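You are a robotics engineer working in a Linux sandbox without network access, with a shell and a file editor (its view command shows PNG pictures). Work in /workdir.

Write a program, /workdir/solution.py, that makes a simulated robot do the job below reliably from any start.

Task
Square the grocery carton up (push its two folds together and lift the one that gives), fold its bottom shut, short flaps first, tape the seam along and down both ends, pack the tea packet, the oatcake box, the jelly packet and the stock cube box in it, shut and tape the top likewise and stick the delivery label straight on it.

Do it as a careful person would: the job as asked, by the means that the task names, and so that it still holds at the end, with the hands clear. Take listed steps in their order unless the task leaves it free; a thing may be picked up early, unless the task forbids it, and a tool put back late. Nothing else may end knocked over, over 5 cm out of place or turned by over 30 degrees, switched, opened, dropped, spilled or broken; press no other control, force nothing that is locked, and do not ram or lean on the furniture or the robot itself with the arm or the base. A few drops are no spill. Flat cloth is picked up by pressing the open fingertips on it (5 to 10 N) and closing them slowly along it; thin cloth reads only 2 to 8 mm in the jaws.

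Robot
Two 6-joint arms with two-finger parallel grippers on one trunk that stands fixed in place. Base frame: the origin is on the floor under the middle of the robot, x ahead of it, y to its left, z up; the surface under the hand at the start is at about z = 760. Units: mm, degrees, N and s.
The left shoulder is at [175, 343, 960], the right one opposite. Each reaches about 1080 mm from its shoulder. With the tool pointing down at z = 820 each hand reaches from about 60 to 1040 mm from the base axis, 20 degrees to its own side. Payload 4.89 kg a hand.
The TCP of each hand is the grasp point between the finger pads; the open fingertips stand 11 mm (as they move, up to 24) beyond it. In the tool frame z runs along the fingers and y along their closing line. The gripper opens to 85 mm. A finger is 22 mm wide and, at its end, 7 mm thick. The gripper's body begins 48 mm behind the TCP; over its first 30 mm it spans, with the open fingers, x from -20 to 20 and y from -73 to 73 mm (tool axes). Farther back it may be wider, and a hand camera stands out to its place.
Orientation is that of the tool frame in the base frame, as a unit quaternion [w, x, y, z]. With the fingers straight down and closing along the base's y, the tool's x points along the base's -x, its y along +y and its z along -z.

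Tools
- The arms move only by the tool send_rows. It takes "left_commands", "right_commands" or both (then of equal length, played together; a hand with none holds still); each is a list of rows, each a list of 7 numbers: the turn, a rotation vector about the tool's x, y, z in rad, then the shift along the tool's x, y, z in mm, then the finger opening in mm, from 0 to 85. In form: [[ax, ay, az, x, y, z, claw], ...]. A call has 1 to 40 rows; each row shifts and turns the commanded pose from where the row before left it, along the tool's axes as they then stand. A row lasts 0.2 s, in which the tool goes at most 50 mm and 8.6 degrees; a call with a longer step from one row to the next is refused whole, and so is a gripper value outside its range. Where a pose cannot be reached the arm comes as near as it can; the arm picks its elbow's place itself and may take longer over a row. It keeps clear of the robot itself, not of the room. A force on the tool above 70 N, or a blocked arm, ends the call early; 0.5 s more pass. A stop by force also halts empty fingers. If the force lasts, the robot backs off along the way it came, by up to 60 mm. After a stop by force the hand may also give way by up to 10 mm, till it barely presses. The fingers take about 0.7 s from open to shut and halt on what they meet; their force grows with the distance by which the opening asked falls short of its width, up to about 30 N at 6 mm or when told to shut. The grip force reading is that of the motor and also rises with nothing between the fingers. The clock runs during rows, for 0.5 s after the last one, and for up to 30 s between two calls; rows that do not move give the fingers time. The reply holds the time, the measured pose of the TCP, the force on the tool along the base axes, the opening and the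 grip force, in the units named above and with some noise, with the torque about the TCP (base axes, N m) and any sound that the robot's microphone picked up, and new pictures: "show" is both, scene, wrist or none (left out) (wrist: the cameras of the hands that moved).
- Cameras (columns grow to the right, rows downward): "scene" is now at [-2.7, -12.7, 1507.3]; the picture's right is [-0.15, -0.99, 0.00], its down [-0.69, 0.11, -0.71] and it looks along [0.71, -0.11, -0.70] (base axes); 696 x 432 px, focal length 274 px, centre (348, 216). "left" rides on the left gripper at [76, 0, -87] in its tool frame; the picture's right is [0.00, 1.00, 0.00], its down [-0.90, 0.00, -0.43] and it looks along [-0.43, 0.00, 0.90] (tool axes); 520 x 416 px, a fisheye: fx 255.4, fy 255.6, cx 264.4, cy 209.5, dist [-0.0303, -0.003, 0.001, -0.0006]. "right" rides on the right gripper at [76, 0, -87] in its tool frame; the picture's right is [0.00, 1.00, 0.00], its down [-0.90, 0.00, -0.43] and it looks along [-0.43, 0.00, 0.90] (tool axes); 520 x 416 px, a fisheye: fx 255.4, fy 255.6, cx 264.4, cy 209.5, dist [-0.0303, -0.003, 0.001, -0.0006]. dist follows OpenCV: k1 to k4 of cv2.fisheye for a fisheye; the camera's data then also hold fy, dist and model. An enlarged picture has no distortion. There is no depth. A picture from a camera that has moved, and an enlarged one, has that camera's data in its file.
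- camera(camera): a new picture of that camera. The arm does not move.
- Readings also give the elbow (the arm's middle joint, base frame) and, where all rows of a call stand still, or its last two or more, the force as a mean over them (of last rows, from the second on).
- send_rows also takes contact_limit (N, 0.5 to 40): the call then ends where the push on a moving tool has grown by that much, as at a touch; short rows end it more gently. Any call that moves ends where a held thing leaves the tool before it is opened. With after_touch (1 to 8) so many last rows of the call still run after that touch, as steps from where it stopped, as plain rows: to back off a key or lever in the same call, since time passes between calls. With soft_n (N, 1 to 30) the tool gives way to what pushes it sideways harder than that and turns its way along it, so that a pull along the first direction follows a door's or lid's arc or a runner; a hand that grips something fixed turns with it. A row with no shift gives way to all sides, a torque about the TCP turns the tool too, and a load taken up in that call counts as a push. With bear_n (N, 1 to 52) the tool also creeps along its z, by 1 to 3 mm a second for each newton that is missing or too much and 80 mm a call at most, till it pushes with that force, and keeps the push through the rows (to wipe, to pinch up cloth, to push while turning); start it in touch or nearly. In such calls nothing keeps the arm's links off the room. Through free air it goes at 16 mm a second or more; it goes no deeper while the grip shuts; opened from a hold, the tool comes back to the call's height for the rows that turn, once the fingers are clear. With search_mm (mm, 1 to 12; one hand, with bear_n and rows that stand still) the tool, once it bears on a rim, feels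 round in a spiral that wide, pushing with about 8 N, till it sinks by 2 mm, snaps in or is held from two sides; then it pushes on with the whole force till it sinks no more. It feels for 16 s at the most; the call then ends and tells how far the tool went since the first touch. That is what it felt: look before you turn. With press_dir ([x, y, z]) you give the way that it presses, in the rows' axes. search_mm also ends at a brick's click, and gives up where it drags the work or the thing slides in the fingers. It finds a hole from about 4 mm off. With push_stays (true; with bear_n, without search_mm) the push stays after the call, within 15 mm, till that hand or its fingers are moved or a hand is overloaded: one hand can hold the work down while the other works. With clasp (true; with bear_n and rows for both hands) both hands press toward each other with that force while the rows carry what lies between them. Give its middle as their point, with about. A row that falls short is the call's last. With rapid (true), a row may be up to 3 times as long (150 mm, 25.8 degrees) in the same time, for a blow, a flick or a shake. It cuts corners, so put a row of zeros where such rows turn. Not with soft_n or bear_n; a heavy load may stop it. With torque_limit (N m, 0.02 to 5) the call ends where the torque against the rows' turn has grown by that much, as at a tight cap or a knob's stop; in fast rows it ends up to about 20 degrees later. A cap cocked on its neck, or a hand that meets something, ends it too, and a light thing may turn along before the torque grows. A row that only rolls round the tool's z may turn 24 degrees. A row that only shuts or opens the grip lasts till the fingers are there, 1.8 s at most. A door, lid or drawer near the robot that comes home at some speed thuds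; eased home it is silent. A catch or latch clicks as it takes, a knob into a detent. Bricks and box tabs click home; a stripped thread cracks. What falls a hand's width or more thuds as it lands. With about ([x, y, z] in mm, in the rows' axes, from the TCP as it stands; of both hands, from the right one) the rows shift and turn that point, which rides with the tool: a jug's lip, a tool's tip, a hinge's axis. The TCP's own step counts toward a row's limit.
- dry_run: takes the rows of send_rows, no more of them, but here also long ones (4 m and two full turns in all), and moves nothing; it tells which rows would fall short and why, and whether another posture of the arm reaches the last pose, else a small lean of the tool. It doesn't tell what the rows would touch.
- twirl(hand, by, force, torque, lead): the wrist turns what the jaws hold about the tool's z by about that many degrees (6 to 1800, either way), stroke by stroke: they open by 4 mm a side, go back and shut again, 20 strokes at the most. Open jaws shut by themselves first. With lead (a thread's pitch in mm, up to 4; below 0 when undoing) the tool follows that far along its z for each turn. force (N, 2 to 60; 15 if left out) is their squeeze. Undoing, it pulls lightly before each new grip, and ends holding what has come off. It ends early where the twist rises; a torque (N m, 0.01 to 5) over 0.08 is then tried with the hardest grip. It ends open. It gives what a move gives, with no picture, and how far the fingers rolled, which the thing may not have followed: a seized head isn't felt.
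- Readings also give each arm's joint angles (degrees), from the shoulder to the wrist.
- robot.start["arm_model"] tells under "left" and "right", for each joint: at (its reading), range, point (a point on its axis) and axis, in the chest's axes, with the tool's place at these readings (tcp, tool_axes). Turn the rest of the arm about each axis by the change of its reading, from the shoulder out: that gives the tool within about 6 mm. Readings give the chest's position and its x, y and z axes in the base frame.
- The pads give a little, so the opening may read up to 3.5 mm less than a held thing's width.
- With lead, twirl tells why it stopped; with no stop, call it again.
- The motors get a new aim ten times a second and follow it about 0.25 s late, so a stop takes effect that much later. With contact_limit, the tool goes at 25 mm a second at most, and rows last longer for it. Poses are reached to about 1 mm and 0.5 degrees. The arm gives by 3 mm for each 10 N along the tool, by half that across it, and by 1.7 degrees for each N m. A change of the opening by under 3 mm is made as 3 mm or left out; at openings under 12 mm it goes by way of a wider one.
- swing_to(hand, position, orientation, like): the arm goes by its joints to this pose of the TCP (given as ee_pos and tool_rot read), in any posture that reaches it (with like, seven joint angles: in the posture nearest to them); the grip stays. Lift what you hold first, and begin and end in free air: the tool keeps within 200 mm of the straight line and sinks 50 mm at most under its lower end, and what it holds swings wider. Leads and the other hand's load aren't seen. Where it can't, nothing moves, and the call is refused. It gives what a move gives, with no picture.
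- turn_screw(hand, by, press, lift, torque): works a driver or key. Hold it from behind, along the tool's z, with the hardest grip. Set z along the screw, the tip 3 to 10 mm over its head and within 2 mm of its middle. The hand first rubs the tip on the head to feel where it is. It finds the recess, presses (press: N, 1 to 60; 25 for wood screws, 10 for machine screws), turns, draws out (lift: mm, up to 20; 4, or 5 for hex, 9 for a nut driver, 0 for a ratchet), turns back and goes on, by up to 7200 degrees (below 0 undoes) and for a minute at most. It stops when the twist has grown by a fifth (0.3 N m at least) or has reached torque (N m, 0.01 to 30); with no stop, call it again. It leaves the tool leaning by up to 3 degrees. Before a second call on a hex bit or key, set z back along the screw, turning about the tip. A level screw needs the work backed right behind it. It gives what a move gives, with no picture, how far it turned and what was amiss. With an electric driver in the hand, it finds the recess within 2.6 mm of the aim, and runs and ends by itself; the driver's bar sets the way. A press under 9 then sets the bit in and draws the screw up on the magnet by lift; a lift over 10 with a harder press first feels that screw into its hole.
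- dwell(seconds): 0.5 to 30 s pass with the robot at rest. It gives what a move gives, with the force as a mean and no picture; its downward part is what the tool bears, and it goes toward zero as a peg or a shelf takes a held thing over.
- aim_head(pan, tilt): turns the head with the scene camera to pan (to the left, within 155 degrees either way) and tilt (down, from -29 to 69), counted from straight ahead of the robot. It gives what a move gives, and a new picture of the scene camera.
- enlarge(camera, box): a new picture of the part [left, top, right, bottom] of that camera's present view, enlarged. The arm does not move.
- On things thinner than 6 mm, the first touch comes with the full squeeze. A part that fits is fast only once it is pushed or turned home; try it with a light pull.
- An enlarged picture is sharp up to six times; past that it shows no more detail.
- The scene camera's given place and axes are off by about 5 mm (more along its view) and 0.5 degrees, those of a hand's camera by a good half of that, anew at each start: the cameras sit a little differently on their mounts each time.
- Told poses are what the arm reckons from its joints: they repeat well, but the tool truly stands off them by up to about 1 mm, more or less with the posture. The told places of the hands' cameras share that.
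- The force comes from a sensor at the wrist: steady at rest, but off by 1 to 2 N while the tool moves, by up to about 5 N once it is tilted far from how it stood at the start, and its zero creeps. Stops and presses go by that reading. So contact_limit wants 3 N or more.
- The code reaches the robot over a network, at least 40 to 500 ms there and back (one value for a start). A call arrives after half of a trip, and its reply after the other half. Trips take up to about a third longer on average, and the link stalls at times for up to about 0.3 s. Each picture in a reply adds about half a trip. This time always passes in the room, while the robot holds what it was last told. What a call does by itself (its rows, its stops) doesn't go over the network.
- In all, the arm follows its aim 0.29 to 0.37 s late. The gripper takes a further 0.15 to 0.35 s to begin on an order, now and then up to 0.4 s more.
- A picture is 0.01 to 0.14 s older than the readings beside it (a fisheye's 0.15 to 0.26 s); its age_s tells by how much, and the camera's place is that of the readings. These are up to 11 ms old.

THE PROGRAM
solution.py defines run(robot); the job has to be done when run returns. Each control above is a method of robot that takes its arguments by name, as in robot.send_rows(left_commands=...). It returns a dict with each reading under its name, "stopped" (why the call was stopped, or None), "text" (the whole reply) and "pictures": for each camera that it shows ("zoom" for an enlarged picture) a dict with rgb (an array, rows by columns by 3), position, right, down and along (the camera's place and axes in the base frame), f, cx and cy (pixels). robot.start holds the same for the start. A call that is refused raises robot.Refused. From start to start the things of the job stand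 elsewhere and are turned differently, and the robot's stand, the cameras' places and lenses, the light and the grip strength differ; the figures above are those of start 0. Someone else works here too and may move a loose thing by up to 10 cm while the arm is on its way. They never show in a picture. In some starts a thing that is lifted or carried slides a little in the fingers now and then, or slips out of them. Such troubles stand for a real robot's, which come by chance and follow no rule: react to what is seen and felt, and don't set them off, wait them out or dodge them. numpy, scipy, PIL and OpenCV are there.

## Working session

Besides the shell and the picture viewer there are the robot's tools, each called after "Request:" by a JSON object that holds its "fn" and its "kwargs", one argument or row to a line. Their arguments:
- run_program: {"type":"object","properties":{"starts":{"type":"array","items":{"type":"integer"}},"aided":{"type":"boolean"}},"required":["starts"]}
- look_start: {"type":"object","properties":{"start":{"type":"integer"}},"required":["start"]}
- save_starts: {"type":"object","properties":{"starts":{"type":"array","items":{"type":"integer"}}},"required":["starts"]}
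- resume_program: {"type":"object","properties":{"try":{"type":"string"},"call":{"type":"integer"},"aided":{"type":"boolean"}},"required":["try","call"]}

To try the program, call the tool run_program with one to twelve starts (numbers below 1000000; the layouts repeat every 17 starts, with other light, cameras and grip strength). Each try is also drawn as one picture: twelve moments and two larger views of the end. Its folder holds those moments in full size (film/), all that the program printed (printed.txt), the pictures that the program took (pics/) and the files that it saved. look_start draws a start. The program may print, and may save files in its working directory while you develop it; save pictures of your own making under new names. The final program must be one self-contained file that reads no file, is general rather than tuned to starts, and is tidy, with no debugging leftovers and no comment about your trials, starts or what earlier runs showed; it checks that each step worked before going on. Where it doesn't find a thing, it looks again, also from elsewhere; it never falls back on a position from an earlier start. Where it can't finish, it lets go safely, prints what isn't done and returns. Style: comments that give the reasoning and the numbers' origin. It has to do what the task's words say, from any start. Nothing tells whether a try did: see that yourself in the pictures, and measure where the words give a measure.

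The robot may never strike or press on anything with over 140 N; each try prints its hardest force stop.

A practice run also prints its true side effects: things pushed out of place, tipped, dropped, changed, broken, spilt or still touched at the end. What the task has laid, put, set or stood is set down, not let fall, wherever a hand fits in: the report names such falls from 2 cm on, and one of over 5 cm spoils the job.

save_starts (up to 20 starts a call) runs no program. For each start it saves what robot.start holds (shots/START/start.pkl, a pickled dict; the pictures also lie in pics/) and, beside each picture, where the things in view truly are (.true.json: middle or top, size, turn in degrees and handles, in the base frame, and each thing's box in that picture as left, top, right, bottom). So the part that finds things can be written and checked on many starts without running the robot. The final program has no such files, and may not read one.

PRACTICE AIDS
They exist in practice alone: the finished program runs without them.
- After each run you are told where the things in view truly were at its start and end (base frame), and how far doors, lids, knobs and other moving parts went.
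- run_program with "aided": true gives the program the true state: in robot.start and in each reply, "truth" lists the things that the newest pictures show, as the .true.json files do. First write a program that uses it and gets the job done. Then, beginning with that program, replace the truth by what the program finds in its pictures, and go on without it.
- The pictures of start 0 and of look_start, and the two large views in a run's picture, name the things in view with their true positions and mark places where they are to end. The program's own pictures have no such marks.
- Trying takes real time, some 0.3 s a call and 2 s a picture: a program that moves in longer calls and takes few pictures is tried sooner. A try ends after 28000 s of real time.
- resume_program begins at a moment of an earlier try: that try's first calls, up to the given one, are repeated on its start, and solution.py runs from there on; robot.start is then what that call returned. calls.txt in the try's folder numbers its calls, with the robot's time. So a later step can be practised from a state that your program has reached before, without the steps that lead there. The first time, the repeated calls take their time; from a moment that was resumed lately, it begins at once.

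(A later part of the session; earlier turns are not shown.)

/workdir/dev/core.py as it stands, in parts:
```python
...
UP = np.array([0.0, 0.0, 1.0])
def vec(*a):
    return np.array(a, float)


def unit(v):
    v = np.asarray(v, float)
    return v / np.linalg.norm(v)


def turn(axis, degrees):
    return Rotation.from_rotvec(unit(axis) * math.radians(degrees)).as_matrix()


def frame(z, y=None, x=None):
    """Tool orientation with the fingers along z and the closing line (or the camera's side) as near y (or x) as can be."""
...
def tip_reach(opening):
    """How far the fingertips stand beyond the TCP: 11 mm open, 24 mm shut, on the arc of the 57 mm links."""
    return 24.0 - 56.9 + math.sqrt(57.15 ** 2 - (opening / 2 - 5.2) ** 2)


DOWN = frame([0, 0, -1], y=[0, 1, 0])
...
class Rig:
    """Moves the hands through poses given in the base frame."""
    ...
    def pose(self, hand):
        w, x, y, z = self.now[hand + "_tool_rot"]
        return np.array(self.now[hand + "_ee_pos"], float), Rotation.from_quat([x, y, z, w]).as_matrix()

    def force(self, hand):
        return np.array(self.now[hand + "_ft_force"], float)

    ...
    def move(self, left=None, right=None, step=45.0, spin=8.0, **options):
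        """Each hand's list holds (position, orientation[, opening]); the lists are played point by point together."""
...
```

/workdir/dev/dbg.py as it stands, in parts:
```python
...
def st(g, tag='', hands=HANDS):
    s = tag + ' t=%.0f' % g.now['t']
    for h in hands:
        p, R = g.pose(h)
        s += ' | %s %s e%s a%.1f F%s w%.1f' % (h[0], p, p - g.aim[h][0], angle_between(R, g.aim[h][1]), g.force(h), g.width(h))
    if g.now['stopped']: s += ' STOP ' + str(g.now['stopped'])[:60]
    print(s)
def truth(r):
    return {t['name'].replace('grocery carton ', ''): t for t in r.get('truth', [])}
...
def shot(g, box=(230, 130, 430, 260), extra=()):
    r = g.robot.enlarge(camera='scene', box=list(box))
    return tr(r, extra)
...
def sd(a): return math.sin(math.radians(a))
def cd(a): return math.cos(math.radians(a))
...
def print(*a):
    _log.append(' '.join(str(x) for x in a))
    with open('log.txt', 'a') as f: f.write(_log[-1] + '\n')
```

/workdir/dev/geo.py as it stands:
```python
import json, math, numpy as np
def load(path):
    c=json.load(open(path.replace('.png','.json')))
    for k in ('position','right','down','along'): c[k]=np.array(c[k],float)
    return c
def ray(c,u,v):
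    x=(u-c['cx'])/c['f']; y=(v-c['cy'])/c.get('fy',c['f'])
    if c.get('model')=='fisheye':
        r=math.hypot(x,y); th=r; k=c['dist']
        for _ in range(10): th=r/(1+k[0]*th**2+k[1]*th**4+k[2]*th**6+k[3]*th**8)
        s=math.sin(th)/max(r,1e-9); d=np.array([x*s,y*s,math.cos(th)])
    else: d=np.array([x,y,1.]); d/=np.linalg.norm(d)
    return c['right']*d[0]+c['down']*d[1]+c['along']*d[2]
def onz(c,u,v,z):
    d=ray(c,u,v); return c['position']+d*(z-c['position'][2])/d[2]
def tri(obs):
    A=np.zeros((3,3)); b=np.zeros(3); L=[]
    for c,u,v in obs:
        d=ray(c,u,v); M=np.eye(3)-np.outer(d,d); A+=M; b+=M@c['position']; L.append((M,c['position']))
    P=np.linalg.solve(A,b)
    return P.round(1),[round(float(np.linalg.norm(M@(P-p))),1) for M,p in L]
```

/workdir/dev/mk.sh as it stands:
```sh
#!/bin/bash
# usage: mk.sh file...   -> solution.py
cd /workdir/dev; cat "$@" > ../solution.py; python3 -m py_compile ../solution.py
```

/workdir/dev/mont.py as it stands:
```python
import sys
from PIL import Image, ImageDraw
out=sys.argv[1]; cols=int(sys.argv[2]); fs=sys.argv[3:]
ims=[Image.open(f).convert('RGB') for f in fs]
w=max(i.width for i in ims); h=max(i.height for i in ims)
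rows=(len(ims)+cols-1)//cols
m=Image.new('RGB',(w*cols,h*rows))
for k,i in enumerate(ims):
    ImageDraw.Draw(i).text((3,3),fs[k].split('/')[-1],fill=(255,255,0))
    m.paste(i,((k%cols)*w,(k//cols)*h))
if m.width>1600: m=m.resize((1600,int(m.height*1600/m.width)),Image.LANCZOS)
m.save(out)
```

Request:
{"fn": "run_program", "kwargs": {
  "starts": [0],
  "aided": true
}}

```text
start 0: the program ran to its end; ended at 33 s after 22 calls; force stops 0; side effects: none; picture: runs/007_start0/film.png
truly, at the start (base frame, mm): tea packet middle [640.0, 247.0, 784.0], turned -88.0 degrees; grocery carton inside top [706.0, 19.0, 848.0], turned -96.0 degrees; oatcake box middle [719.0, 247.0, 784.0], turned -92.0 degrees; jelly packet middle [798.0, 246.0, 778.0], turned -89.0 degrees; stock cube box middle [877.0, 245.0, 777.0], turned -93.0 degrees; delivery label middle [674.0, -557.0, 835.0], turned -94.0 degrees; grocery carton right bottom flap middle [641.0, -180.0, 765.0], turned to -0.0 degrees (shut 90.0, open 0.0); grocery carton back bottom flap middle [640.0, -145.0, 772.0], turned to 0.0 degrees (shut 90.0, open 0.0); grocery carton back wall middle [734.0, -154.0, 772.0], turned to 178.0 degrees (shut 90.0, open 0.0); red tape gun middle [758.0, -397.0, 789.0], turned -1.0 degrees; grocery carton back top flap middle [827.0, -163.0, 772.0], turned to 0.0 degrees (shut 90.0, open 0.0); label feeder middle [700.0, -559.0, 797.0], turned -94.0 degrees; grocery carton front bottom flap middle [657.0, 24.0, 762.0], turned to 0.0 degrees (shut 90.0, open 0.0); grocery carton left bottom flap middle [664.0, 59.0, 769.0], turned to 0.0 degrees (shut 90.0, open 0.0); grocery carton left wall middle [754.0, 50.0, 769.0], turned to 2.0 degrees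 (shut 90.0, open 0.0)
truly, at the end (base frame, mm): grocery carton middle [743.0, -69.0, 762.0], turned -96.0 degrees; tea packet middle [640.0, 247.0, 784.0], turned -88.0 degrees; grocery carton inside top [698.0, -65.0, 848.0], turned -96.0 degrees; oatcake box middle [719.0, 247.0, 784.0], turned -92.0 degrees; jelly packet middle [798.0, 246.0, 778.0], turned -89.0 degrees; stock cube box middle [877.0, 245.0, 777.0], turned -93.0 degrees; delivery label middle [674.0, -557.0, 835.0], turned -94.0 degrees; grocery carton left wall middle [747.0, -26.0, 801.0], turned to 24.5 degrees (shut 90.0, open 0.0); grocery carton back wall middle [727.0, -223.0, 836.0], turned to 155.5 degrees (shut 90.0, open 0.0); grocery carton left bottom flap middle [658.0, -17.0, 801.0], turned to -0.0 degrees (shut 90.0, open 0.0); grocery carton left top flap middle [837.0, -35.0, 801.0], turned to -0.0 degrees (shut 90.0, open 0.0); grocery carton back bottom flap middle [634.0, -214.0, 836.0], turned to 0.0 degrees (shut 90.0, open 0.0); grocery carton back top flap middle [820.0, -233.0, 836.0], turned to 0.0 degrees (shut 90.0, open 0.0); grocery carton right bottom flap middle [633.0, -257.0, 797.0], turned to -0.0 degrees (shut 90.0, open 0.0); grocery carton front bottom flap middle [649.0, -60.0, 762.0], turned to 0.0 degrees (shut 90.0, open 0.0); grocery carton front top flap middle [836.0, -79.0, 762.0], turned to 0.0 degrees (shut 90.0, open 0.0)
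truly, parts that move: grocery carton right bottom flap turns from 90 (shut) to 0 (open) degrees: -0 at the start, -0 to -0 on the way, -0 at the end; grocery carton back bottom flap turns from 90 (shut) to 0 (open) degrees: 0 at the start, 0 to 0 on the way, 0 at the end; grocery carton back wall turns from 90 (shut) to 0 (open) degrees: 178 at the start, 88.3 to 178 on the way, 155.5 at the end; grocery carton back top flap turns from 90 (shut) to 0 (open) degrees: 0 at the start, 0 to 0 on the way, 0 at the end; grocery carton front bottom flap turns from 90 (shut) to 0 (open) degrees: 0 at the start, 0 to 0 on the way, 0 at the end; grocery carton left bottom flap turns from 90 (shut) to 0 (open) degrees: 0 at the start, 0 to 0 on the way, -0 at the end; grocery carton left wall turns from 90 (shut) to 0 (open) degrees: 2 at the start, 2 to 91.7 on the way, 24.5 at the end; grocery carton left top flap turns from 90 (shut) to 0 (open) degrees: 0 at the start, 0 to 0 on the way, -0 at the end
```

```bash
cd /workdir; d=$(ls -d runs/* | tail -1); ls $d; cat $d/log.txt | sed 's/inside[^;]*; //'
```

```text
calls.txt
film
film.png
log.txt
pics
printed.txt
solution.py
 t=5 | l [763.7 144.8 785.1] e[ 0.  -0.5  0.1] a0.3 F[ 0.  -0.3  0.4] w0.0 | r [ 717.4 -297.   784.8] e[ 0.2 -0.3  0.1] a0.1 F[-0.7  0.3  1.5] w50.4
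push t=7 | l [763.9 146.4 785.4] e[0.2 1.1 0.4] a0.3 F[ 0.5  1.3 -0.2] w0.0 | r [ 718.6 -284.1  784.7] e[0. 0. 0.] a0.0 F[-1.1 -1.   1. ] w50.4 STOP stopped in row 9 (right hand): the force on the tool changed
u0 283.3236758845195
   truth: bw=178; fbf=0; ftf=0; grocery  [752.0, 21.0, 762.0] y-96.0 t0; lbf=0; ltf=0; lw=2; rbf=-0
pre t=8 | l [764.2 146.9 785.4] e[0.5 1.6 0.4] a0.4 F[0.3 2.2 0.1] w0.0 | r [ 719.  -283.2  785. ] e[ 0.2 -1.1  0.3] a0.2 F[-0.8 -3.2  1.5] w50.4
10 t=9 | l [764.1 145.3 785.3] e[0.7 2.6 0.3] a0.5 F[ 1.   4.9 -0.4] w0.0 | r [ 719.  -284.   804.8] e[ 0.2 -1.9 -0.6] a0.3 F[-1.2 -4.9  1.3] w50.4
   truth: bw=178; fbf=0; ftf=0; grocery  [752.0, 21.0, 768.0] y-96.0 t3; lbf=0; ltf=0; lw=2; rbf=-0
20 t=10 | l [763.7 140.4 785.8] e[1.1 5.3 0.8] a0.9 F[ 1.5 11.8  0.5] w0.0 | r [ 718.9 -285.8  829.9] e[ 0.1 -3.7 -0.5] a0.4 F[ -1.5 -10.5   1.3] w50.4
   truth: bw=178; fbf=0; ftf=0; grocery  [752.0, 16.0, 775.0] y-96.0 t6; lbf=0; ltf=0; lw=2; rbf=-0
40 t=12 | l [761.8 112.2 788. ] e[2.3 6.5 3. ] a0.9 F[ 1.5 14.5  5.9] w0.0 | r [ 719.3 -285.7  880.3] e[ 0.5 -3.6  2.3] a0.3 F[-2.2 -9.5  5.4] w50.7
   truth: bw=143; fbf=0; grocery  [749.0, -14.0, 762.0] y-96.0 t0; lbf=-0; ltf=-0; lw=37; rbf=-0; rw=37
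60 t=15 | l [757.2  73.5 786.2] e[1.7 6.  0.2] a1.3 F[ 2.7 15.5  0.4] w0.0 | r [ 719.8 -285.9  922.2] e[ 1.  -3.8  6.3] a0.4 F[ -1.4 -10.5  14.1] w51.1
   truth: bbf=-0; bw=122; fbf=0; grocery  [745.0, -60.0, 762.0] y-96.0 t0; lbf=-0; ltf=-0; lw=58; rbf=-0; rtf=-0; rw=58
75 t=17 | l [756.5  72.3 785.4] e[1.1 5.6 0.1] a0.9 F[ 1.9 12.9  0.4] w0.0 | r [ 723.7 -249.2  941.7] e[ 1.2 -2.9  8.8] a0.4 F[-3.  -7.4 18.2] w51.1
   truth: bbf=-0; btf=-0; bw=106; grocery  [744.0, -66.0, 762.0] y-95.0 t0; lbf=-0; ltf=-0; lw=74; rbf=-0; rtf=-0; rw=74
90 t=19 | l [756.7  72.7 785. ] e[1.1 4.8 0.2] a0.9 F[ 2.3 10.9  0.6] w0.0 | r [ 728.4 -202.6  948.8] e[ 1.3 -0.1 10.1] a0.5 F[-1.5 -2.5 22. ] w51.7
   truth: bbf=-0; btf=-0; bw=88; grocery  [744.0, -69.0, 763.0] y-95.0 t1; lbf=-0; ltf=-0; lw=92; rbf=-0; rtf=-0; rw=92
away t=20 | l [756.   70.5 784.8] e[0.4 2.6 0. ] a0.7 F[2.4 6.6 1. ] w0.0 | r [ 725.  -234.   946.1] e[ 1.  -1.6  7.4] a0.4 F[-0.2 -4.  16.8] w51.1
   truth: bbf=-0; btf=-0; bw=99; grocery  [744.0, -69.0, 763.0] y-95.0 t0; lbf=-0; ltf=-0; lw=81; rbf=-0; rtf=-0; rw=81
away t=22 | l [756.   68.9 784.8] e[0.4 1.  0. ] a0.6 F[0.7 1.5 1.9] w0.0 | r [ 718.9 -282.5  939.3] e[0. 0. 0.] a0.0 F[-0.4 -0.1  1.4] w50.0 STOP stopped in row 6 (right hand): the held thing left the tool;
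   truth: bbf=0; btf=0; bw=153; fbf=0; grocery  [743.0, -69.0, 762.0] y-96.0 t0; lbf=-0; ltf=-0; lw=27; rbf=-0
   truth: bbf=0; btf=0; bw=156; fbf=0; grocery  [743.0, -69.0, 762.0] y-96.0 t0; lbf=-0; ltf=-0; lw=24; rbf=-0
```

```bash
cd /workdir
cat runs/007_start0/calls.txt | tr '\n' ';'
cat > dev/log.sh <<'EOF'
#!/bin/bash
cd /workdir; d=$(ls -d runs/* | sort -V | tail -1); echo $d; cat $d/log.txt | sed 's/inside[^;]*; //; s/  */ /g; s/\[ /[/g; s/\.0\b//g' | tail -${1:-200}; tail -5 $d/printed.txt
EOF
chmod +x dev/log.sh
cat > dev/e2.py <<'EOF'

def run(robot):
    g = Rig(robot)
    U = turn(UP, -95) @ vec(1, 0, 0); W = np.cross(UP, U)
    p0, R0 = g.pose('right'); p0 = p0 - UP * 5
    pl, Rl = g.pose('left')
    g.claw['right'] = 50; g.claw['left'] = 0
    g.now = robot.dwell(seconds=20); st(g, 'held'); shot(g)
    g.move(left=[(pl - U * 10 + UP * 10, Rl), (pl - U * 150 + UP * 150, Rl), (vec(600, 400, 1050), Rl)]); st(g)
    def arc(a): return (p0 + U * 170 * cd(a) + UP * 170 * (sd(a) - 1), R0)
    prev = 90
    for a in (100, 110, 120, 130, 140):
        g.move(right=[arc(b) for b in np.linspace(prev, a, 4)[1:]], step=8); st(g, str(a), ['right']); shot(g); prev = a
    for a in (120, 100, 90):
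        g.move(right=[arc(b) for b in np.linspace(prev, a, 4)[1:]], step=8); st(g, str(a), ['right']); shot(g); prev = a
    g.move(right=[(p0 + UP * 30, R0)]); st(g, 'up', ['right']); shot(g)
    g.now = robot.dwell(seconds=20); shot(g)
EOF
dev/mk.sh core.py dbg.py e2.py
```

```text
1 4.7 s send_rows;2 7.1 s send_rows;3 7.1 s enlarge;4 8.0 s send_rows;5 9.2 s send_rows;6 9.3 s enlarge;7 10.5 s send_rows;8 10.6 s enlarge;9 12.5 s send_rows;10 12.5 s enlarge;11 15.0 s send_rows;12 15.0 s enlarge;13 17.0 s send_rows;14 17.1 s enlarge;15 18.9 s send_rows;16 19.0 s enlarge;17 20.2 s send_rows;18 20.3 s enlarge;19 21.8 s send_rows;20 21.9 s enlarge;21 32.5 s dwell;22 32.5 s enlarge;
```

```bash
cd /workdir; sed -i 's/p0 = p0 - UP \* 5/p0 = p0 + UP * 3/' dev/e2.py; dev/mk.sh core.py dbg.py e2.py
```

```text
(no output)
```

Request:
{"fn": "resume_program", "kwargs": {
  "try": "runs/007_start0",
  "call": 16,
  "aided": true
}}

```text
start 0: the program ran to its end; ended at 83 s after 23 calls; force stops 0; side effects: none; picture: runs/008_start0/film.png
truly, at the start (base frame, mm): tea packet middle [640.0, 247.0, 784.0], turned -88.0 degrees; grocery carton inside top [706.0, 19.0, 848.0], turned -96.0 degrees; oatcake box middle [719.0, 247.0, 784.0], turned -92.0 degrees; jelly packet middle [798.0, 246.0, 778.0], turned -89.0 degrees; stock cube box middle [877.0, 245.0, 777.0], turned -93.0 degrees; delivery label middle [674.0, -557.0, 835.0], turned -94.0 degrees; grocery carton right bottom flap middle [641.0, -180.0, 765.0], turned to -0.0 degrees (shut 90.0, open 0.0); grocery carton back bottom flap middle [640.0, -145.0, 772.0], turned to 0.0 degrees (shut 90.0, open 0.0); grocery carton back wall middle [734.0, -154.0, 772.0], turned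 to 178.0 degrees (shut 90.0, open 0.0); red tape gun middle [758.0, -397.0, 789.0], turned -1.0 degrees; grocery carton back top flap middle [827.0, -163.0, 772.0], turned to 0.0 degrees (shut 90.0, open 0.0); label feeder middle [700.0, -559.0, 797.0], turned -94.0 degrees; grocery carton front bottom flap middle [657.0, 24.0, 762.0], turned to 0.0 degrees (shut 90.0, open 0.0); grocery carton left bottom flap middle [664.0, 59.0, 769.0], turned to 0.0 degrees (shut 90.0, open 0.0); grocery carton left wall middle [754.0, 50.0, 769.0], turned to 2.0 degrees (shut 90.0, open 0.0)
truly, at the end (base frame, mm): grocery carton middle [753.0, 32.0, 762.0], turned -94.0 degrees; tea packet middle [640.0, 247.0, 784.0], turned -88.0 degrees; grocery carton inside top [709.0, 35.0, 848.0], turned -94.0 degrees; oatcake box middle [719.0, 247.0, 784.0], turned -92.0 degrees; jelly packet middle [798.0, 246.0, 778.0], turned -89.0 degrees; stock cube box middle [877.0, 245.0, 777.0], turned -93.0 degrees; delivery label middle [674.0, -557.0, 835.0], turned -94.0 degrees; grocery carton back wall middle [743.0, -104.0, 867.0], turned to 143.4 degrees (shut 90.0, open 0.0); grocery carton back bottom flap middle [649.0, -97.0, 867.0], turned to 0.0 degrees (shut 90.0, open 0.0); grocery carton right wall middle [739.0, -157.0, 813.0], turned to 36.6 degrees (shut 90.0, open 0.0); grocery carton back top flap middle [836.0, -111.0, 867.0], turned to 0.0 degrees (shut 90.0, open 0.0); grocery carton right bottom flap middle [649.0, -150.0, 813.0], turned to -0.0 degrees (shut 90.0, open 0.0); red tape gun middle [758.0, -397.0, 789.0], turned -1.0 degrees; grocery box leaflet middle [1011.0, -90.0, 893.0], turned -91.0 degrees; grocery carton left wall middle [757.0, 85.0, 816.0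], turned to 36.6 degrees (shut 90.0, open 0.0); grocery carton front bottom flap middle [660.0, 39.0, 762.0], turned to 0.6 degrees (shut 90.0, open 0.0)
truly, parts that move: grocery carton right bottom flap turns from 90 (shut) to 0 (open) degrees: -0 at the start, -0 to -0 on the way, -0 at the end; grocery carton back bottom flap turns from 90 (shut) to 0 (open) degrees: 0 at the start, 0 to 0 on the way, 0 at the end; grocery carton back wall turns from 90 (shut) to 0 (open) degrees: 178 at the start, 78.4 to 178 on the way, 143.4 at the end; grocery carton back top flap turns from 90 (shut) to 0 (open) degrees: 0 at the start, 0 to 0 on the way, 0 at the end; grocery carton front bottom flap turns from 90 (shut) to 0 (open) degrees: 0 at the start, 0 to 0.6 on the way, 0.6 at the end; grocery carton left bottom flap turns from 90 (shut) to 0 (open) degrees: 0 at the start, 0 to 1 on the way, 1 at the end; grocery carton left wall turns from 90 (shut) to 0 (open) degrees: 2 at the start, 2 to 101.6 on the way, 36.6 at the end; grocery carton left top flap turns from 90 (shut) to 0 (open) degrees: 0 at the start, 0 to 0 on the way, -0 at the end
```

```bash
cd /workdir; dev/log.sh
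```

```text
runs/008_start0
held t=40 | l [756. 70.6 784.8] e[-0.5 -2.2 -0.2] a0.3 F[1.7 5.2 0.5] w0 | r [728.1 -202.6 948.6] e[0. 0. -0.1] a0.2 F[-1.2 -2. 21.8] w51.7
 truth: bbf=-0; btf=-0; bw=88; grocery [743, -72, 763] y-95 t1; lbf=-0; ltf=-0; lw=92; rbf=-0; rtf=-0; rw=92
 t=44 | l [600.2 398.4 1045.8] e[0.2 -1.6 -4.2] a0.4 F[0.7 1.5 1.7] w0 | r [728. -202.6 948.6] e[-0.1 0. -0.1] a0.3 F[-0.9 -0.7 21.5] w51.7
100 t=46 | r [730.2 -173.4 938.5] e[0. 0. 0.] a0 F[-0.5 -0.7 1.6] w50.4 STOP stopped in row 6 (right hand): the held thing left the tool;
 truth: bbf=0; btf=0; bw=80; fbf=1; ftf=0; grocery [743, -62, 762] y-96 t0; lw=100; rbf=-0; rtf=-0; rw=100
110 t=48 | r [733. -144.3 940.9] e[-0.2 0.4 -0.5] a0.5 F[-0.2 -0.3 1.4] w50.4
 truth: bbf=0; btf=0; bw=141; fbf=1; ftf=0; grocery [753, 32, 762] y-94 t0; lw=39; rbf=-0; rtf=-0; rw=39
120 t=50 | r [734.8 -117.1 929.2] e[-0.7 0.8 0.3] a0.5 F[-0.3 -0.1 1.3] w50.4
 truth: bbf=0; btf=0; bw=141; fbf=1; ftf=0; grocery [753, 32, 762] y-94 t0; lw=39; rbf=-0; rtf=-0; rw=39
130 t=52 | r [736.4 -93.4 912.2] e[-1.2 0.3 0.3] a0.5 F[-0.5 -0.5 1.9] w50.4
 truth: bbf=0; btf=0; bw=141; fbf=1; grocery [753, 32, 762] y-94 t0; lbf=1; lw=39; rbf=-0; rtf=-0; rw=39
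140 t=54 | r [738.4 -72.5 891.4] e[-1.1 0.4 0.4] a0.5 F[0. -0.3 1.6] w50.4
 truth: bbf=0; btf=0; bw=143; fbf=1; grocery [753, 32, 762] y-94 t0; lbf=1; ltf=-0; lw=37; rbf=-0; rw=37
120 t=56 | r [735.2 -117.9 929.1] e[-0.3 0. 0.2] a0.3 F[-0.1 -0.3 1.3] w50.4
 truth: bbf=0; btf=0; bw=143; fbf=1; grocery [753, 32, 762] y-94 t0; lbf=1; ltf=-0; lw=37; rbf=-0; rw=37
100 t=59 | r [729.4 -172.9 949.5] e[-1.3 0.3 0.4] a0.3 F[0. -0.1 1.6] w50.4
 truth: bbf=0; btf=0; bw=143; fbf=1; grocery [753, 32, 762] y-94 t0; lbf=1; lw=37; rbf=-0; rw=37
90 t=61 | r [727.2 -202.1 952.7] e[-0.9 0.5 1. ] a0.3 F[-0.2 0.1 1.5] w50.4
 truth: bbf=0; btf=0; bw=143; fbf=1; grocery [753, 32, 762] y-94 t0; lw=37; rbf=-0; rw=37
up t=62 | r [727.4 -202.1 981.7] e[-0.7 0.5 0. ] a0.4 F[-0.1 -0.1 1. ] w50.4
 truth: bbf=0; btf=0; bw=143; fbf=1; grocery [753, 32, 762] y-94 t0; lw=37; rbf=-0; rw=37
 truth: bbf=0; btf=0; bw=143; fbf=1; grocery [753, 32, 762] y-94 t0; lw=37; rbf=-0; rw=37
```

```bash
cd /workdir
cat >> dev/dbg.py <<'EOF'
import pickle, os
class Counted:
    """counts calls so that checkpoints can name the call to resume from"""
    def __init__(s, robot, n=0): s._r = robot; s.n = n; s.start = robot.start; s.Refused = robot.Refused
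    def __getattr__(s, name):
        f = getattr(s._r, name)
        def call(**kw):
            s.n += 1
            return f(**kw)
        return call
def ck(g, name, **state):
    pickle.dump(dict(n=g.robot.n, aim=g.aim, claw=g.claw, **state), open('ck_%s.pkl' % name, 'wb'))
    print('CHECKPOINT', name, g.robot.n)
def resume(robot, run, name):
    s = pickle.load(open('/workdir/runs/%s/ck_%s.pkl' % (run, name), 'rb'))
    g = Rig(Counted(robot, s['n'])); g.aim = s['aim']; g.claw = s['claw']
    return g, s
def rawtruth(g, box=(230, 130, 430, 260)):
    return truth(g.robot.enlarge(camera='scene', box=list(box)))
EOF
cat > dev/e3.py <<'EOF'

def run(robot):
    g = Rig(Counted(robot))
    # look at the right gripper from the side with the left camera
    Rl = frame([0, -1, -0.3], x=[0, 0, 1]); 
    g.move(left=[(vec(650, 200, 1050), Rl)], right=[(vec(650, -150, 1000), DOWN, 85)]); st(g)
    g.robot.enlarge(camera='left', box=[130, 10, 400, 280])
    g.move(right=[(vec(650, -150, 1000), turn(UP, -90) @ DOWN, 85)])
    g.robot.enlarge(camera='left', box=[130, 10, 400, 280])
    g.move(right=[(vec(650, -150, 1000), turn(UP, -90) @ DOWN, 0)] * 6)
    g.robot.enlarge(camera='left', box=[130, 10, 400, 280])
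    g.move(left=[(vec(650, 250, 1050), DOWN)])
    C = vec(750, 15, 0); yaw = -96
    U = turn(UP, yaw) @ vec(1, 0, 0); W = np.cross(UP, U)
    P = lambda u, w, z: C + U * u + W * w + UP * z
    op = 50
    def L(u, z, tilt):
        R = frame(-UP * cd(tilt) + U * sd(tilt), x=-U)
        return (P(u, 0, z + 22 * sd(tilt)) - R[:, 2] * tip_reach(op) + R[:, 0] * 11, R, op)
    def Rr(u, z):
        R = frame(-UP, x=-U)
        return (P(u, -5, z) - R[:, 2] * tip_reach(op) - R[:, 0] * 11, R, op)
    g.move(left=[L(-95, 950, 0), L(-95, 780, 0)], right=[Rr(296, 950)]); st(g)
    g.move(left=[L(-95, 755, 0)], step=3, contact_limit=4); st(g, 'land')
    p, R = g.aim['left']; d = U * 12 - W * 15
    g.move(left=[(p - UP * 3, R), (p - UP * 3 + d, R), (p + UP * 10 + d, R)], step=10); st(g, 'drag'); shot(g)
    C = C + d
    g.move(left=[L(-123, 780, 0), L(-123, 761.5, 0)], right=[Rr(296, 850), Rr(296, 761.5)]); st(g)
    g.move(right=[Rr(270, 761.5)], step=2, contact_limit=5); st(g, 'push')
    u0 = (g.pose('right')[0] - Rr(0, 769)[0]) @ U; print('u0', u0)
    def both(b):
        sh = min(90, 170 * (1 - cd(b)))
        pre = np.interp(b, [2, 12, 30], [6, 6, 0])
        return L(-123 + sh, 761.5, np.interp(b, [45, 90], [0, 30])), Rr(u0 - pre - 170 + 170 * cd(b) + sh, 761.5 + 170 * (sd(b) - sd(2)) + np.interp(b, [2, 10], [0, 3]))
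    prev = 2
    g.move(right=[both(2)[1]]); st(g, 'pre')
    for a in (6, 10, 20, 40, 70, 100, 70, 40, 25):
        ls, rs = zip(*[both(b) for b in np.linspace(prev, a, 5)[1:]]); prev = a
        g.move(left=ls, right=rs, step=10); st(g, str(a)); shot(g)
    g.move(right=[(g.aim['right'][0] + U * 15, g.aim['right'][1])], left=[(g.aim['left'][0] - U * 3, g.aim['left'][1]), (g.aim['left'][0] + UP * 150, g.aim['left'][1])]); st(g, 'away')
    shot(g)
    ck(g, 'a')
EOF
dev/mk.sh core.py dbg.py e3.py
```

```text
(no output)
```

Request:
{"fn": "run_program", "kwargs": {
  "starts": [0],
  "aided": true
}}

```text
start 0: the program ran to its end; ended at 49 s after 34 calls; force stops 0; side effects: none; picture: runs/009_start0/film.png
truly, at the start (base frame, mm): tea packet middle [640.0, 247.0, 784.0], turned -88.0 degrees; grocery carton inside top [706.0, 19.0, 848.0], turned -96.0 degrees; oatcake box middle [719.0, 247.0, 784.0], turned -92.0 degrees; jelly packet middle [798.0, 246.0, 778.0], turned -89.0 degrees; stock cube box middle [877.0, 245.0, 777.0], turned -93.0 degrees; delivery label middle [674.0, -557.0, 835.0], turned -94.0 degrees; grocery carton right bottom flap middle [641.0, -180.0, 765.0], turned to -0.0 degrees (shut 90.0, open 0.0); grocery carton back bottom flap middle [640.0, -145.0, 772.0], turned to 0.0 degrees (shut 90.0, open 0.0); grocery carton back wall middle [734.0, -154.0, 772.0], turned to 178.0 degrees (shut 90.0, open 0.0); red tape gun middle [758.0, -397.0, 789.0], turned -1.0 degrees; grocery carton back top flap middle [827.0, -163.0, 772.0], turned to 0.0 degrees (shut 90.0, open 0.0); label feeder middle [700.0, -559.0, 797.0], turned -94.0 degrees; grocery carton front bottom flap middle [657.0, 24.0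, 762.0], turned to 0.0 degrees (shut 90.0, open 0.0); grocery carton left bottom flap middle [664.0, 59.0, 769.0], turned to 0.0 degrees (shut 90.0, open 0.0); grocery carton left wall middle [754.0, 50.0, 769.0], turned to 2.0 degrees (shut 90.0, open 0.0)
truly, at the end (base frame, mm): grocery carton middle [750.0, 57.0, 762.0], turned -95.0 degrees; tea packet middle [644.0, 271.0, 784.0], turned -92.0 degrees; grocery carton inside top [705.0, 61.0, 848.0], turned -95.0 degrees; oatcake box middle [723.0, 265.0, 784.0], turned -96.0 degrees; jelly packet middle [802.0, 259.0, 778.0], turned -94.0 degrees; stock cube box middle [880.0, 253.0, 777.0], turned -98.0 degrees; delivery label middle [674.0, -557.0, 835.0], turned -94.0 degrees; red tape gun middle [758.0, -397.0, 789.0], turned -1.0 degrees; grocery carton left wall middle [753.0, 92.0, 769.0], turned to 2.0 degrees (shut 90.0, open 0.0); grocery carton left bottom flap middle [663.0, 100.0, 769.0], turned to -0.8 degrees (shut 90.0, open 0.0); grocery carton right bottom flap middle [643.0, -139.0, 765.0], turned to -0.0 degrees (shut 90.0, open 0.0); grocery carton left top flap middle [842.0, 85.0, 769.0], turned to -0.8 degrees (shut 90.0, open 0.0); grocery carton front bottom flap middle [656.0, 65.0, 763.0], turned to 1.1 degrees (shut 90.0, open 0.0); grocery carton back wall middle [735.0, -112.0, 772.0], turned to 178.0 degrees (shut 90.0, open 0.0); grocery carton front top flap middle [843.0, 49.0, 763.0], turned to 1.1 degrees (shut 90.0, open 0.0); grocery carton back bottom flap middle [642.0, -104.0, 771.0], turned to 0.4 degrees (shut 90.0, open 0.0)
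truly, parts that move: grocery carton right bottom flap turns from 90 (shut) to 0 (open) degrees: -0 at the start, -0 to -0 on the way, -0 at the end; grocery carton back bottom flap turns from 90 (shut) to 0 (open) degrees: 0 at the start, 0 to 0.4 on the way, 0.4 at the end; grocery carton back wall turns from 90 (shut) to 0 (open) degrees: 178 at the start, 178 to 178 on the way, 178 at the end; grocery carton back top flap turns from 90 (shut) to 0 (open) degrees: 0 at the start, 0 to 0.4 on the way, 0.4 at the end; grocery carton front bottom flap turns from 90 (shut) to 0 (open) degrees: 0 at the start, -0.9 to 1.1 on the way, 1.1 at the end; grocery carton left bottom flap turns from 90 (shut) to 0 (open) degrees: 0 at the start, -0.8 to 1.1 on the way, -0.8 at the end; grocery carton left wall turns from 90 (shut) to 0 (open) degrees: 2 at the start, 2 to 2 on the way, 2 at the end; grocery carton left top flap turns from 90 (shut) to 0 (open) degrees: 0 at the start, -0.8 to 0.9 on the way, -0.8 at the end
```

```bash
cd /workdir; dev/log.sh | sed 's/[a-z][bt]f=-\?0; //g'; d=$(ls -d runs/* | sort -V | tail -1); python3 dev/mont.py pics/a.png 3 $(ls $d/pics/*zoom.png | head -3)
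```

```text
runs/009_start0
 t=4 | l [650.5 199.6 1050.6] e[0.5 -0.4 0.6] a0.3 F[-0.1 1.4 3.9] w85.1 | r [650.4 -150.5 999.4] e[0.4 -0.5 -0.6] a0.1 F[0. -0.4 0.6] w85.1
 t=17 | l [761. 120.4 800.4] e[-0.1 -0. -0.3] a0.2 F[0.2 0. 0.2] w50.4 | r [712.4 -289.6 970.8] e[-0.5 0.2 0.1] a0.1 F[-0.3 0.1 0.3] w50
land t=19 | l [761.2 120.3 788.5] e[0. 0. 0.] a0 F[0.3 0.3 1.4] w50.4 | r [712.5 -289.6 970.7] e[-0.4 0.2 -0. ] a0.1 F[-0.1 -0.2 0.1] w50 STOP stopped in row 7 (left hand): the force on the tool changed 
drag t=20 | l [745.1 110.2 797.9] e[0.1 0.3 -0.6] a0 F[-0.6 -0.2 0.1] w50.4 | r [712.5 -289.6 970.7] e[-0.4 0.2 -0. ] a0.1 F[-0.1 -0.1 0.1] w50
 truth: bw=178; grocery [742, 7, 762] y-94 t0; lw=2; rbf=-0
 t=22 | l [749.4 138.1 786.3] e[1.6 0.2 4.1] a0.5 F[0.8 0.5 7.6] w51.1 | r [696.5 -300.1 782.4] e[-0.3 0.1 0.2] a0.1 F[-0.1 0. 0.3] w50
push t=24 | l [749.4 139.1 786.6] e[1.6 1.2 4.4] a0.8 F[-0.5 1.2 2.9] w50.4 | r [697.5 -291.6 782.8] e[0. 0. 0.] a0 F[0.1 -0.4 0.2] w50 STOP stopped in row 7 (right hand): the force on the tool changed
u0 287.4081574414645
pre t=25 | l [750. 140.1 787.4] e[2.2 2.2 5.2] a0.8 F[1.1 4. 3.1] w50.4 | r [697.9 -288.2 782.3] e[-0.4 -2.5 0.1] a0.5 F[-1.5 -6.5 2.3] w50.4
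6 t=26 | l [750.2 139.7 787.6] e[2.5 2.7 5.4] a0.7 F[1.8 4.8 4.3] w50.4 | r [697.1 -287.1 793.9] e[-1.2 -1.4 -1.6] a0.5 F[-0.8 -6. -0.4] w50
 truth: bw=178; grocery [744, 11, 765] y-95 t2; lw=2; rbf=-0
10 t=28 | l [750.2 137.1 788.3] e[2.6 1.8 6.1] a0.6 F[0.3 3.5 5. ] w50.7 | r [698.3 -286.4 808. ] e[0. -0.7 -0.8] a0.4 F[-0.6 -2.9 -0.3] w50
 truth: bw=178; grocery [744, 11, 769] y-95 t4; lw=2; rbf=-0
20 t=30 | l [749.3 129.6 788.5] e[2.5 1.9 6.3] a0.7 F[1.7 4.6 6.1] w50.7 | r [697.3 -289.3 836.5] e[-0.7 -1. -0.9] a0.2 F[-0.3 -2.2 -0.3] w50
 truth: bw=178; grocery [744, 6, 777] y-95 t7; lw=2; rbf=-0
40 t=33 | l [745.7 100.9 794.3] e[2. 2.6 12.1] a0.8 F[-0.3 7.4 12.7] w42.8 | r [697.6 -294.5 888.8] e[-0.1 -2.9 0.2] a0.5 F[-1.2 -8.7 1.5] w50.4
 truth: bw=178; grocery [746, -8, 792] y-95 t15; lw=2; rbf=-0
70 t=36 | l [741.8 57.7 792.3] e[2.8 3.9 7.8] a1 F[1.3 9.8 7.7] w61.2 | r [700.4 -275.3 941. ] e[0.5 -5.4 2. ] a0.9 F[-1.4 -13.9 3.6] w50.4
 truth: bw=178; lw=2; rbf=-0
100 t=39 | l [745.5 72.8 801.8] e[6.1 15.6 16.9] a1.1 F[3.7 40.5 25.8] w88 | r [710.1 -203.3 954. ] e[1. -20.6 7.3] a2.5 F[-5.6 -56.9 15.7] w50.7
 truth: bw=178; fbf=-1; ftf=-1; lbf=1; ltf=1; lw=2; rw=2
70 t=43 | l [741. 54.5 791.5] e[2. 0.7 7. ] a0.8 F[0.6 1.3 6.1] w52.4 | r [699.8 -269.2 939.3] e[-0.1 0.7 0.3] a0.1 F[-0.2 0.2 0.6] w50
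 truth: bw=178; fbf=1; ftf=1; grocery [748, 47, 762] y-95 t0; lbf=-1; ltf=-1; lw=2
40 t=46 | l [745.1 96.9 790.2] e[1.4 -1.4 8. ] a1.3 F[0.8 -4.1 6.9] w50.4 | r [697.2 -291.4 887.8] e[-0.5 0.2 -0.8] a0.2 F[0.1 0.5 0.6] w50
 truth: bw=178; fbf=1; ftf=1; grocery [749, 57, 762] y-95 t0; lbf=-1; ltf=-1; lw=2; rbf=-0
25 t=47 | l [748.2 121. 789.9] e[2. -1.1 7.7] a1.2 F[0.4 -4.2 7.5] w50 | r [697.3 -289.8 850.3] e[-0.5 0.2 -0.8] a0.1 F[-0.2 -0.2 0.7] w50
 truth: bw=178; fbf=1; ftf=1; grocery [750, 57, 762] y-95 t0; lbf=-1; ltf=-1; lw=2; rbf=-0
away t=49 | l [746.3 124. 936.6] e[0.1 1.9 4.4] a0.9 F[0. -0.1 -0.4] w49.2 | r [696.5 -304.4 850.3] e[0.2 0.5 -0.8] a0.1 F[0.1 0. 0.2] w50
 truth: bw=178; fbf=1; ftf=1; grocery [750, 57, 762] y-95 t0; lbf=-1; ltf=-1; lw=2; rbf=-0
CHECKPOINT a 34
```

View /workdir/pics/a.png

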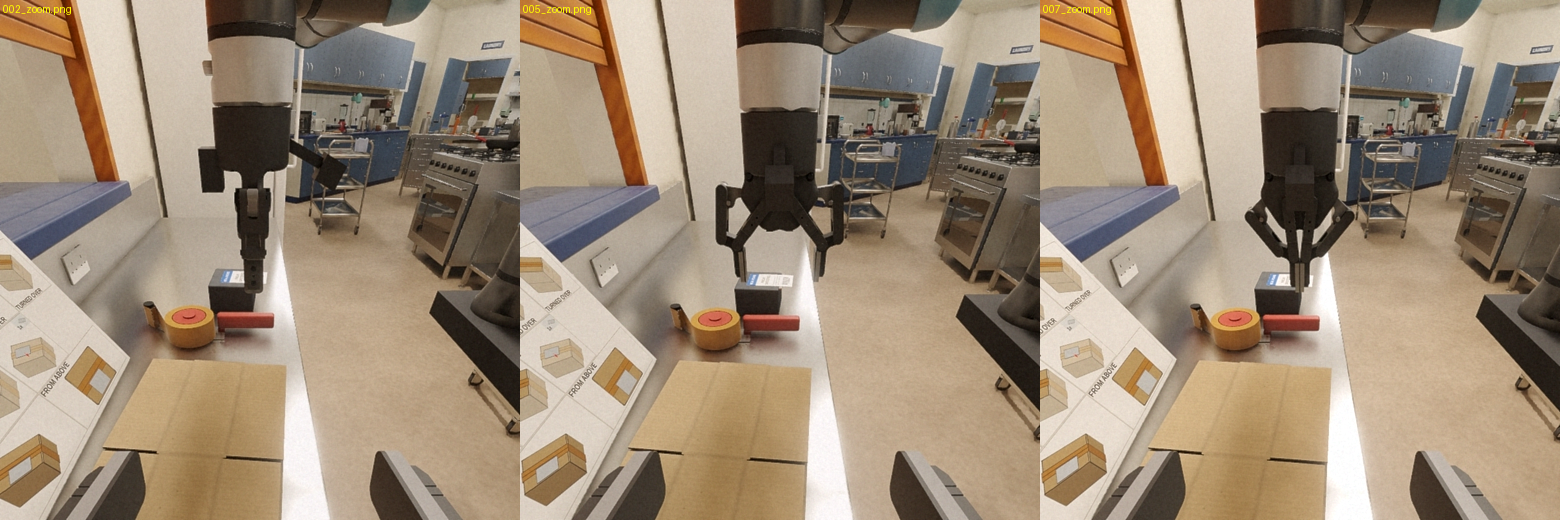

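```bash
cd /workdir; python3 - <<'EOF'
import sys; sys.path.insert(0,'dev')
from geo import *
from PIL import Image, ImageDraw
import cv2
out=[]
for n in ['002','005','007']:
    f=f'runs/009_start0/pics/{n}_zoom.png'; c=load(f); im=np.array(Image.open(f).convert('RGB'))
    s=2.0
    xs=np.arange(-120,120,1/s); zs=np.arange(-190,40,1/s)
    X,Z=np.meshgrid(xs,zs)
    Pp=np.stack([650-X,np.full_like(X,-150.),1000-Z],-1)-c['position']
    u=c['cx']+c['f']*(Pp@c['right'])/(Pp@c['along']); v=c['cy']+c['f']*(Pp@c['down'])/(Pp@c['along'])
    o=cv2.remap(im,u.astype('f4'),v.astype('f4'),cv2.INTER_CUBIC)
    o=(255*(o/255.)**0.6).astype('u1')
    I=Image.fromarray(o); d=ImageDraw.Draw(I)
    for x in range(-100,101,20):
        for z in range(-180,41,20):
            px,py=(x+120)*s,(z+190)*s; d.ellipse([px-1,py-1,px+1,py+1],fill='red')
        d.text(((x+120)*s-8,0),str(x),fill='yellow')
    for z in range(-180,41,20): d.text((0,(z+190)*s-5),str(z),fill='yellow')
    out.append(np.array(I))
Image.fromarray(np.hstack(out)).save('pics/a.png')
EOF
```

```text
(no output)
```

View /workdir/pics/a.png

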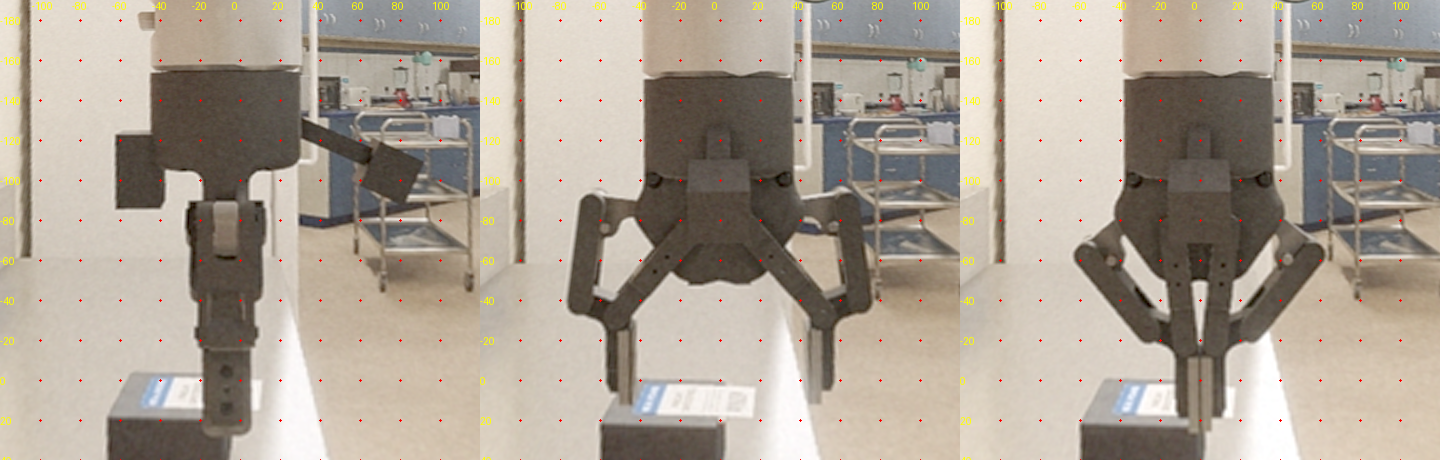

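```bash
cd /workdir
cat > dev/e3.py <<'EOF'

def flat_pose(g):
    T = rawtruth(g); t = T['left wall']; a = unit(t['axis']); W = -a; U = np.cross(W, UP)
    T2 = T['inside']; U = turn(UP, T2['yaw']) @ vec(1, 0, 0); W = np.cross(UP, U)
    C = np.array(T2['top']) + 44.3 * W; C[2] = 0
    return C, U, W, T['left wall']['now'] if 'left wall' in T else 180 - T['back wall']['now']
def run(robot):
    g = Rig(Counted(robot))
    C = vec(750, 15, 0); yaw = -96
    U = turn(UP, yaw) @ vec(1, 0, 0); W = np.cross(UP, U)
    P = lambda u, w, z: C + U * u + W * w + UP * z
    op = 50
    def L(u, z, tilt):
        R = frame(-UP * cd(tilt) + U * sd(tilt), x=-U)
        return (P(u, 0, z + 22 * sd(tilt)) - R[:, 2] * tip_reach(op) + R[:, 0] * 11, R, op)
    def Rr(u, z):
        R = frame(-UP, x=-U)
        return (P(u, -5, z) - R[:, 2] * tip_reach(op) - R[:, 0] * 11, R, op)
    g.move(left=[L(-75, 950, 0), L(-75, 780, 0)], right=[Rr(296, 950)]); st(g)
    g.move(left=[L(-75, 755, 0)], step=3, contact_limit=4); st(g, 'land')
    p, R = g.aim['left']; d = U * 14 - W * 15
    g.move(left=[(p - UP * 3, R)] * 2 + [(p - UP * 3 + d, R)] * 3 + [(p + UP * 10 + d, R)], step=10); st(g, 'drag')
    C, U, W, _ = flat_pose(g); print(C, U)
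    g.move(left=[L(-125, 780, 0)] * 2 + [L(-125, 761, 0)], right=[Rr(296, 850)] * 2 + [Rr(296, 761)]); st(g)
    g.move(right=[Rr(270, 761)], step=2, contact_limit=5); st(g, 'push')
    u0 = (g.pose('right')[0] - Rr(0, 769)[0]) @ U; print('u0', u0)
    def both(b):
        sh = min(90, 170 * (1 - cd(b)))
        pre = np.interp(b, [2, 12, 30], [6, 6, 0])
        tl = np.interp(b, [50, 95], [0, 35])
        return L(-125 + sh + 20 * sd(tl) * 0, 761, tl), Rr(u0 - pre - 170 + 170 * cd(b) + sh, 761 + 170 * (sd(b) - sd(2)) + np.interp(b, [2, 10], [0, 3]))
    prev = 2
    g.move(right=[both(2)[1]]); st(g, 'pre')
    for a in (6, 10, 20, 40, 70, 100, 70, 40, 25):
        ls, rs = zip(*[both(b) for b in np.linspace(prev, a, 5)[1:]]); prev = a
        g.move(left=ls, right=rs, step=10); st(g, str(a)); shot(g)
        if np.linalg.norm(g.force('right')) > 25: return
    g.move(right=[(g.aim['right'][0] + U * 15, g.aim['right'][1])], left=[(g.aim['left'][0] - U * 3, g.aim['left'][1]), (g.aim['left'][0] + UP * 150, g.aim['left'][1])]); st(g, 'away')
    shot(g)
    ck(g, 'a')
EOF
dev/mk.sh core.py dbg.py e3.py
```

```text
(no output)
```

Request:
{"fn": "run_program", "kwargs": {
  "starts": [0],
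  "aided": true
}}

```text
start 0: the program ran to its end; ended at 21 s after 15 calls; force stops 0; side effects: gb right is still touched; gb left is still touched; gb does not stay where it was left; picture: runs/010_start0/film.png
truly, at the start (base frame, mm): tea packet middle [640.0, 247.0, 784.0], turned -88.0 degrees; grocery carton inside top [706.0, 19.0, 848.0], turned -96.0 degrees; oatcake box middle [719.0, 247.0, 784.0], turned -92.0 degrees; jelly packet middle [798.0, 246.0, 778.0], turned -89.0 degrees; stock cube box middle [877.0, 245.0, 777.0], turned -93.0 degrees; delivery label middle [674.0, -557.0, 835.0], turned -94.0 degrees; grocery carton right bottom flap middle [641.0, -180.0, 765.0], turned to -0.0 degrees (shut 90.0, open 0.0); grocery carton back bottom flap middle [640.0, -145.0, 772.0], turned to 0.0 degrees (shut 90.0, open 0.0); grocery carton back wall middle [734.0, -154.0, 772.0], turned to 178.0 degrees (shut 90.0, open 0.0); red tape gun middle [758.0, -397.0, 789.0], turned -1.0 degrees; grocery carton back top flap middle [827.0, -163.0, 772.0], turned to 0.0 degrees (shut 90.0, open 0.0); label feeder middle [700.0, -559.0, 797.0], turned -94.0 degrees; grocery carton front bottom flap middle [657.0, 24.0, 762.0], turned to 0.0 degrees (shut 90.0, open 0.0); grocery carton left bottom flap middle [664.0, 59.0, 769.0], turned to 0.0 degrees (shut 90.0, open 0.0); grocery carton left wall middle [754.0, 50.0, 769.0], turned to 2.0 degrees (shut 90.0, open 0.0)
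truly, at the end (base frame, mm): grocery carton middle [737.0, -12.0, 793.0], turned -94.0 degrees; tea packet middle [640.0, 247.0, 784.0], turned -88.0 degrees; grocery carton inside top [694.0, 15.0, 877.0], turned -94.0 degrees; oatcake box middle [719.0, 247.0, 784.0], turned -92.0 degrees; jelly packet middle [798.0, 246.0, 778.0], turned -89.0 degrees; stock cube box middle [877.0, 245.0, 777.0], turned -93.0 degrees; delivery label middle [674.0, -557.0, 835.0], turned -94.0 degrees; grocery carton left wall middle [740.0, 24.0, 791.0], turned to 2.2 degrees (shut 90.0, open 0.0); grocery carton left top flap middle [829.0, 17.0, 791.0], turned to 0.0 degrees (shut 90.0, open 0.0); grocery carton left bottom flap middle [650.0, 31.0, 791.0], turned to 0.0 degrees (shut 90.0, open 0.0); grocery carton right bottom flap middle [633.0, -201.0, 851.0], turned to -0.0 degrees (shut 90.0, open 0.0); grocery tray middle [758.0, 246.0, 766.0], turned -90.0 degrees; grocery carton back wall middle [725.0, -172.0, 848.0], turned to 177.9 degrees (shut 90.0, open 0.0); red tape gun middle [758.0, -397.0, 789.0], turned -1.0 degrees; grocery carton front top flap middle [831.0, -18.0, 793.0], turned to 0.0 degrees (shut 90.0, open 0.0); grocery carton front bottom flap middle [644.0, -5.0, 793.0], turned to 0.0 degrees (shut 90.0, open 0.0)
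truly, parts that move: grocery carton right bottom flap turns from 90 (shut) to 0 (open) degrees: -0 at the start, -0 to -0 on the way, -0 at the end; grocery carton back bottom flap turns from 90 (shut) to 0 (open) degrees: 0 at the start, 0 to 0 on the way, 0 at the end; grocery carton back wall turns from 90 (shut) to 0 (open) degrees: 178 at the start, 177.9 to 178 on the way, 177.9 at the end; grocery carton back top flap turns from 90 (shut) to 0 (open) degrees: 0 at the start, 0 to 0 on the way, 0 at the end; grocery carton front bottom flap turns from 90 (shut) to 0 (open) degrees: 0 at the start, 0 to 0 on the way, 0 at the end; grocery carton left bottom flap turns from 90 (shut) to 0 (open) degrees: 0 at the start, 0 to 0 on the way, 0 at the end; grocery carton left wall turns from 90 (shut) to 0 (open) degrees: 2 at the start, 2 to 2.2 on the way, 2.2 at the end; grocery carton left top flap turns from 90 (shut) to 0 (open) degrees: 0 at the start, 0 to 0 on the way, 0 at the end
```

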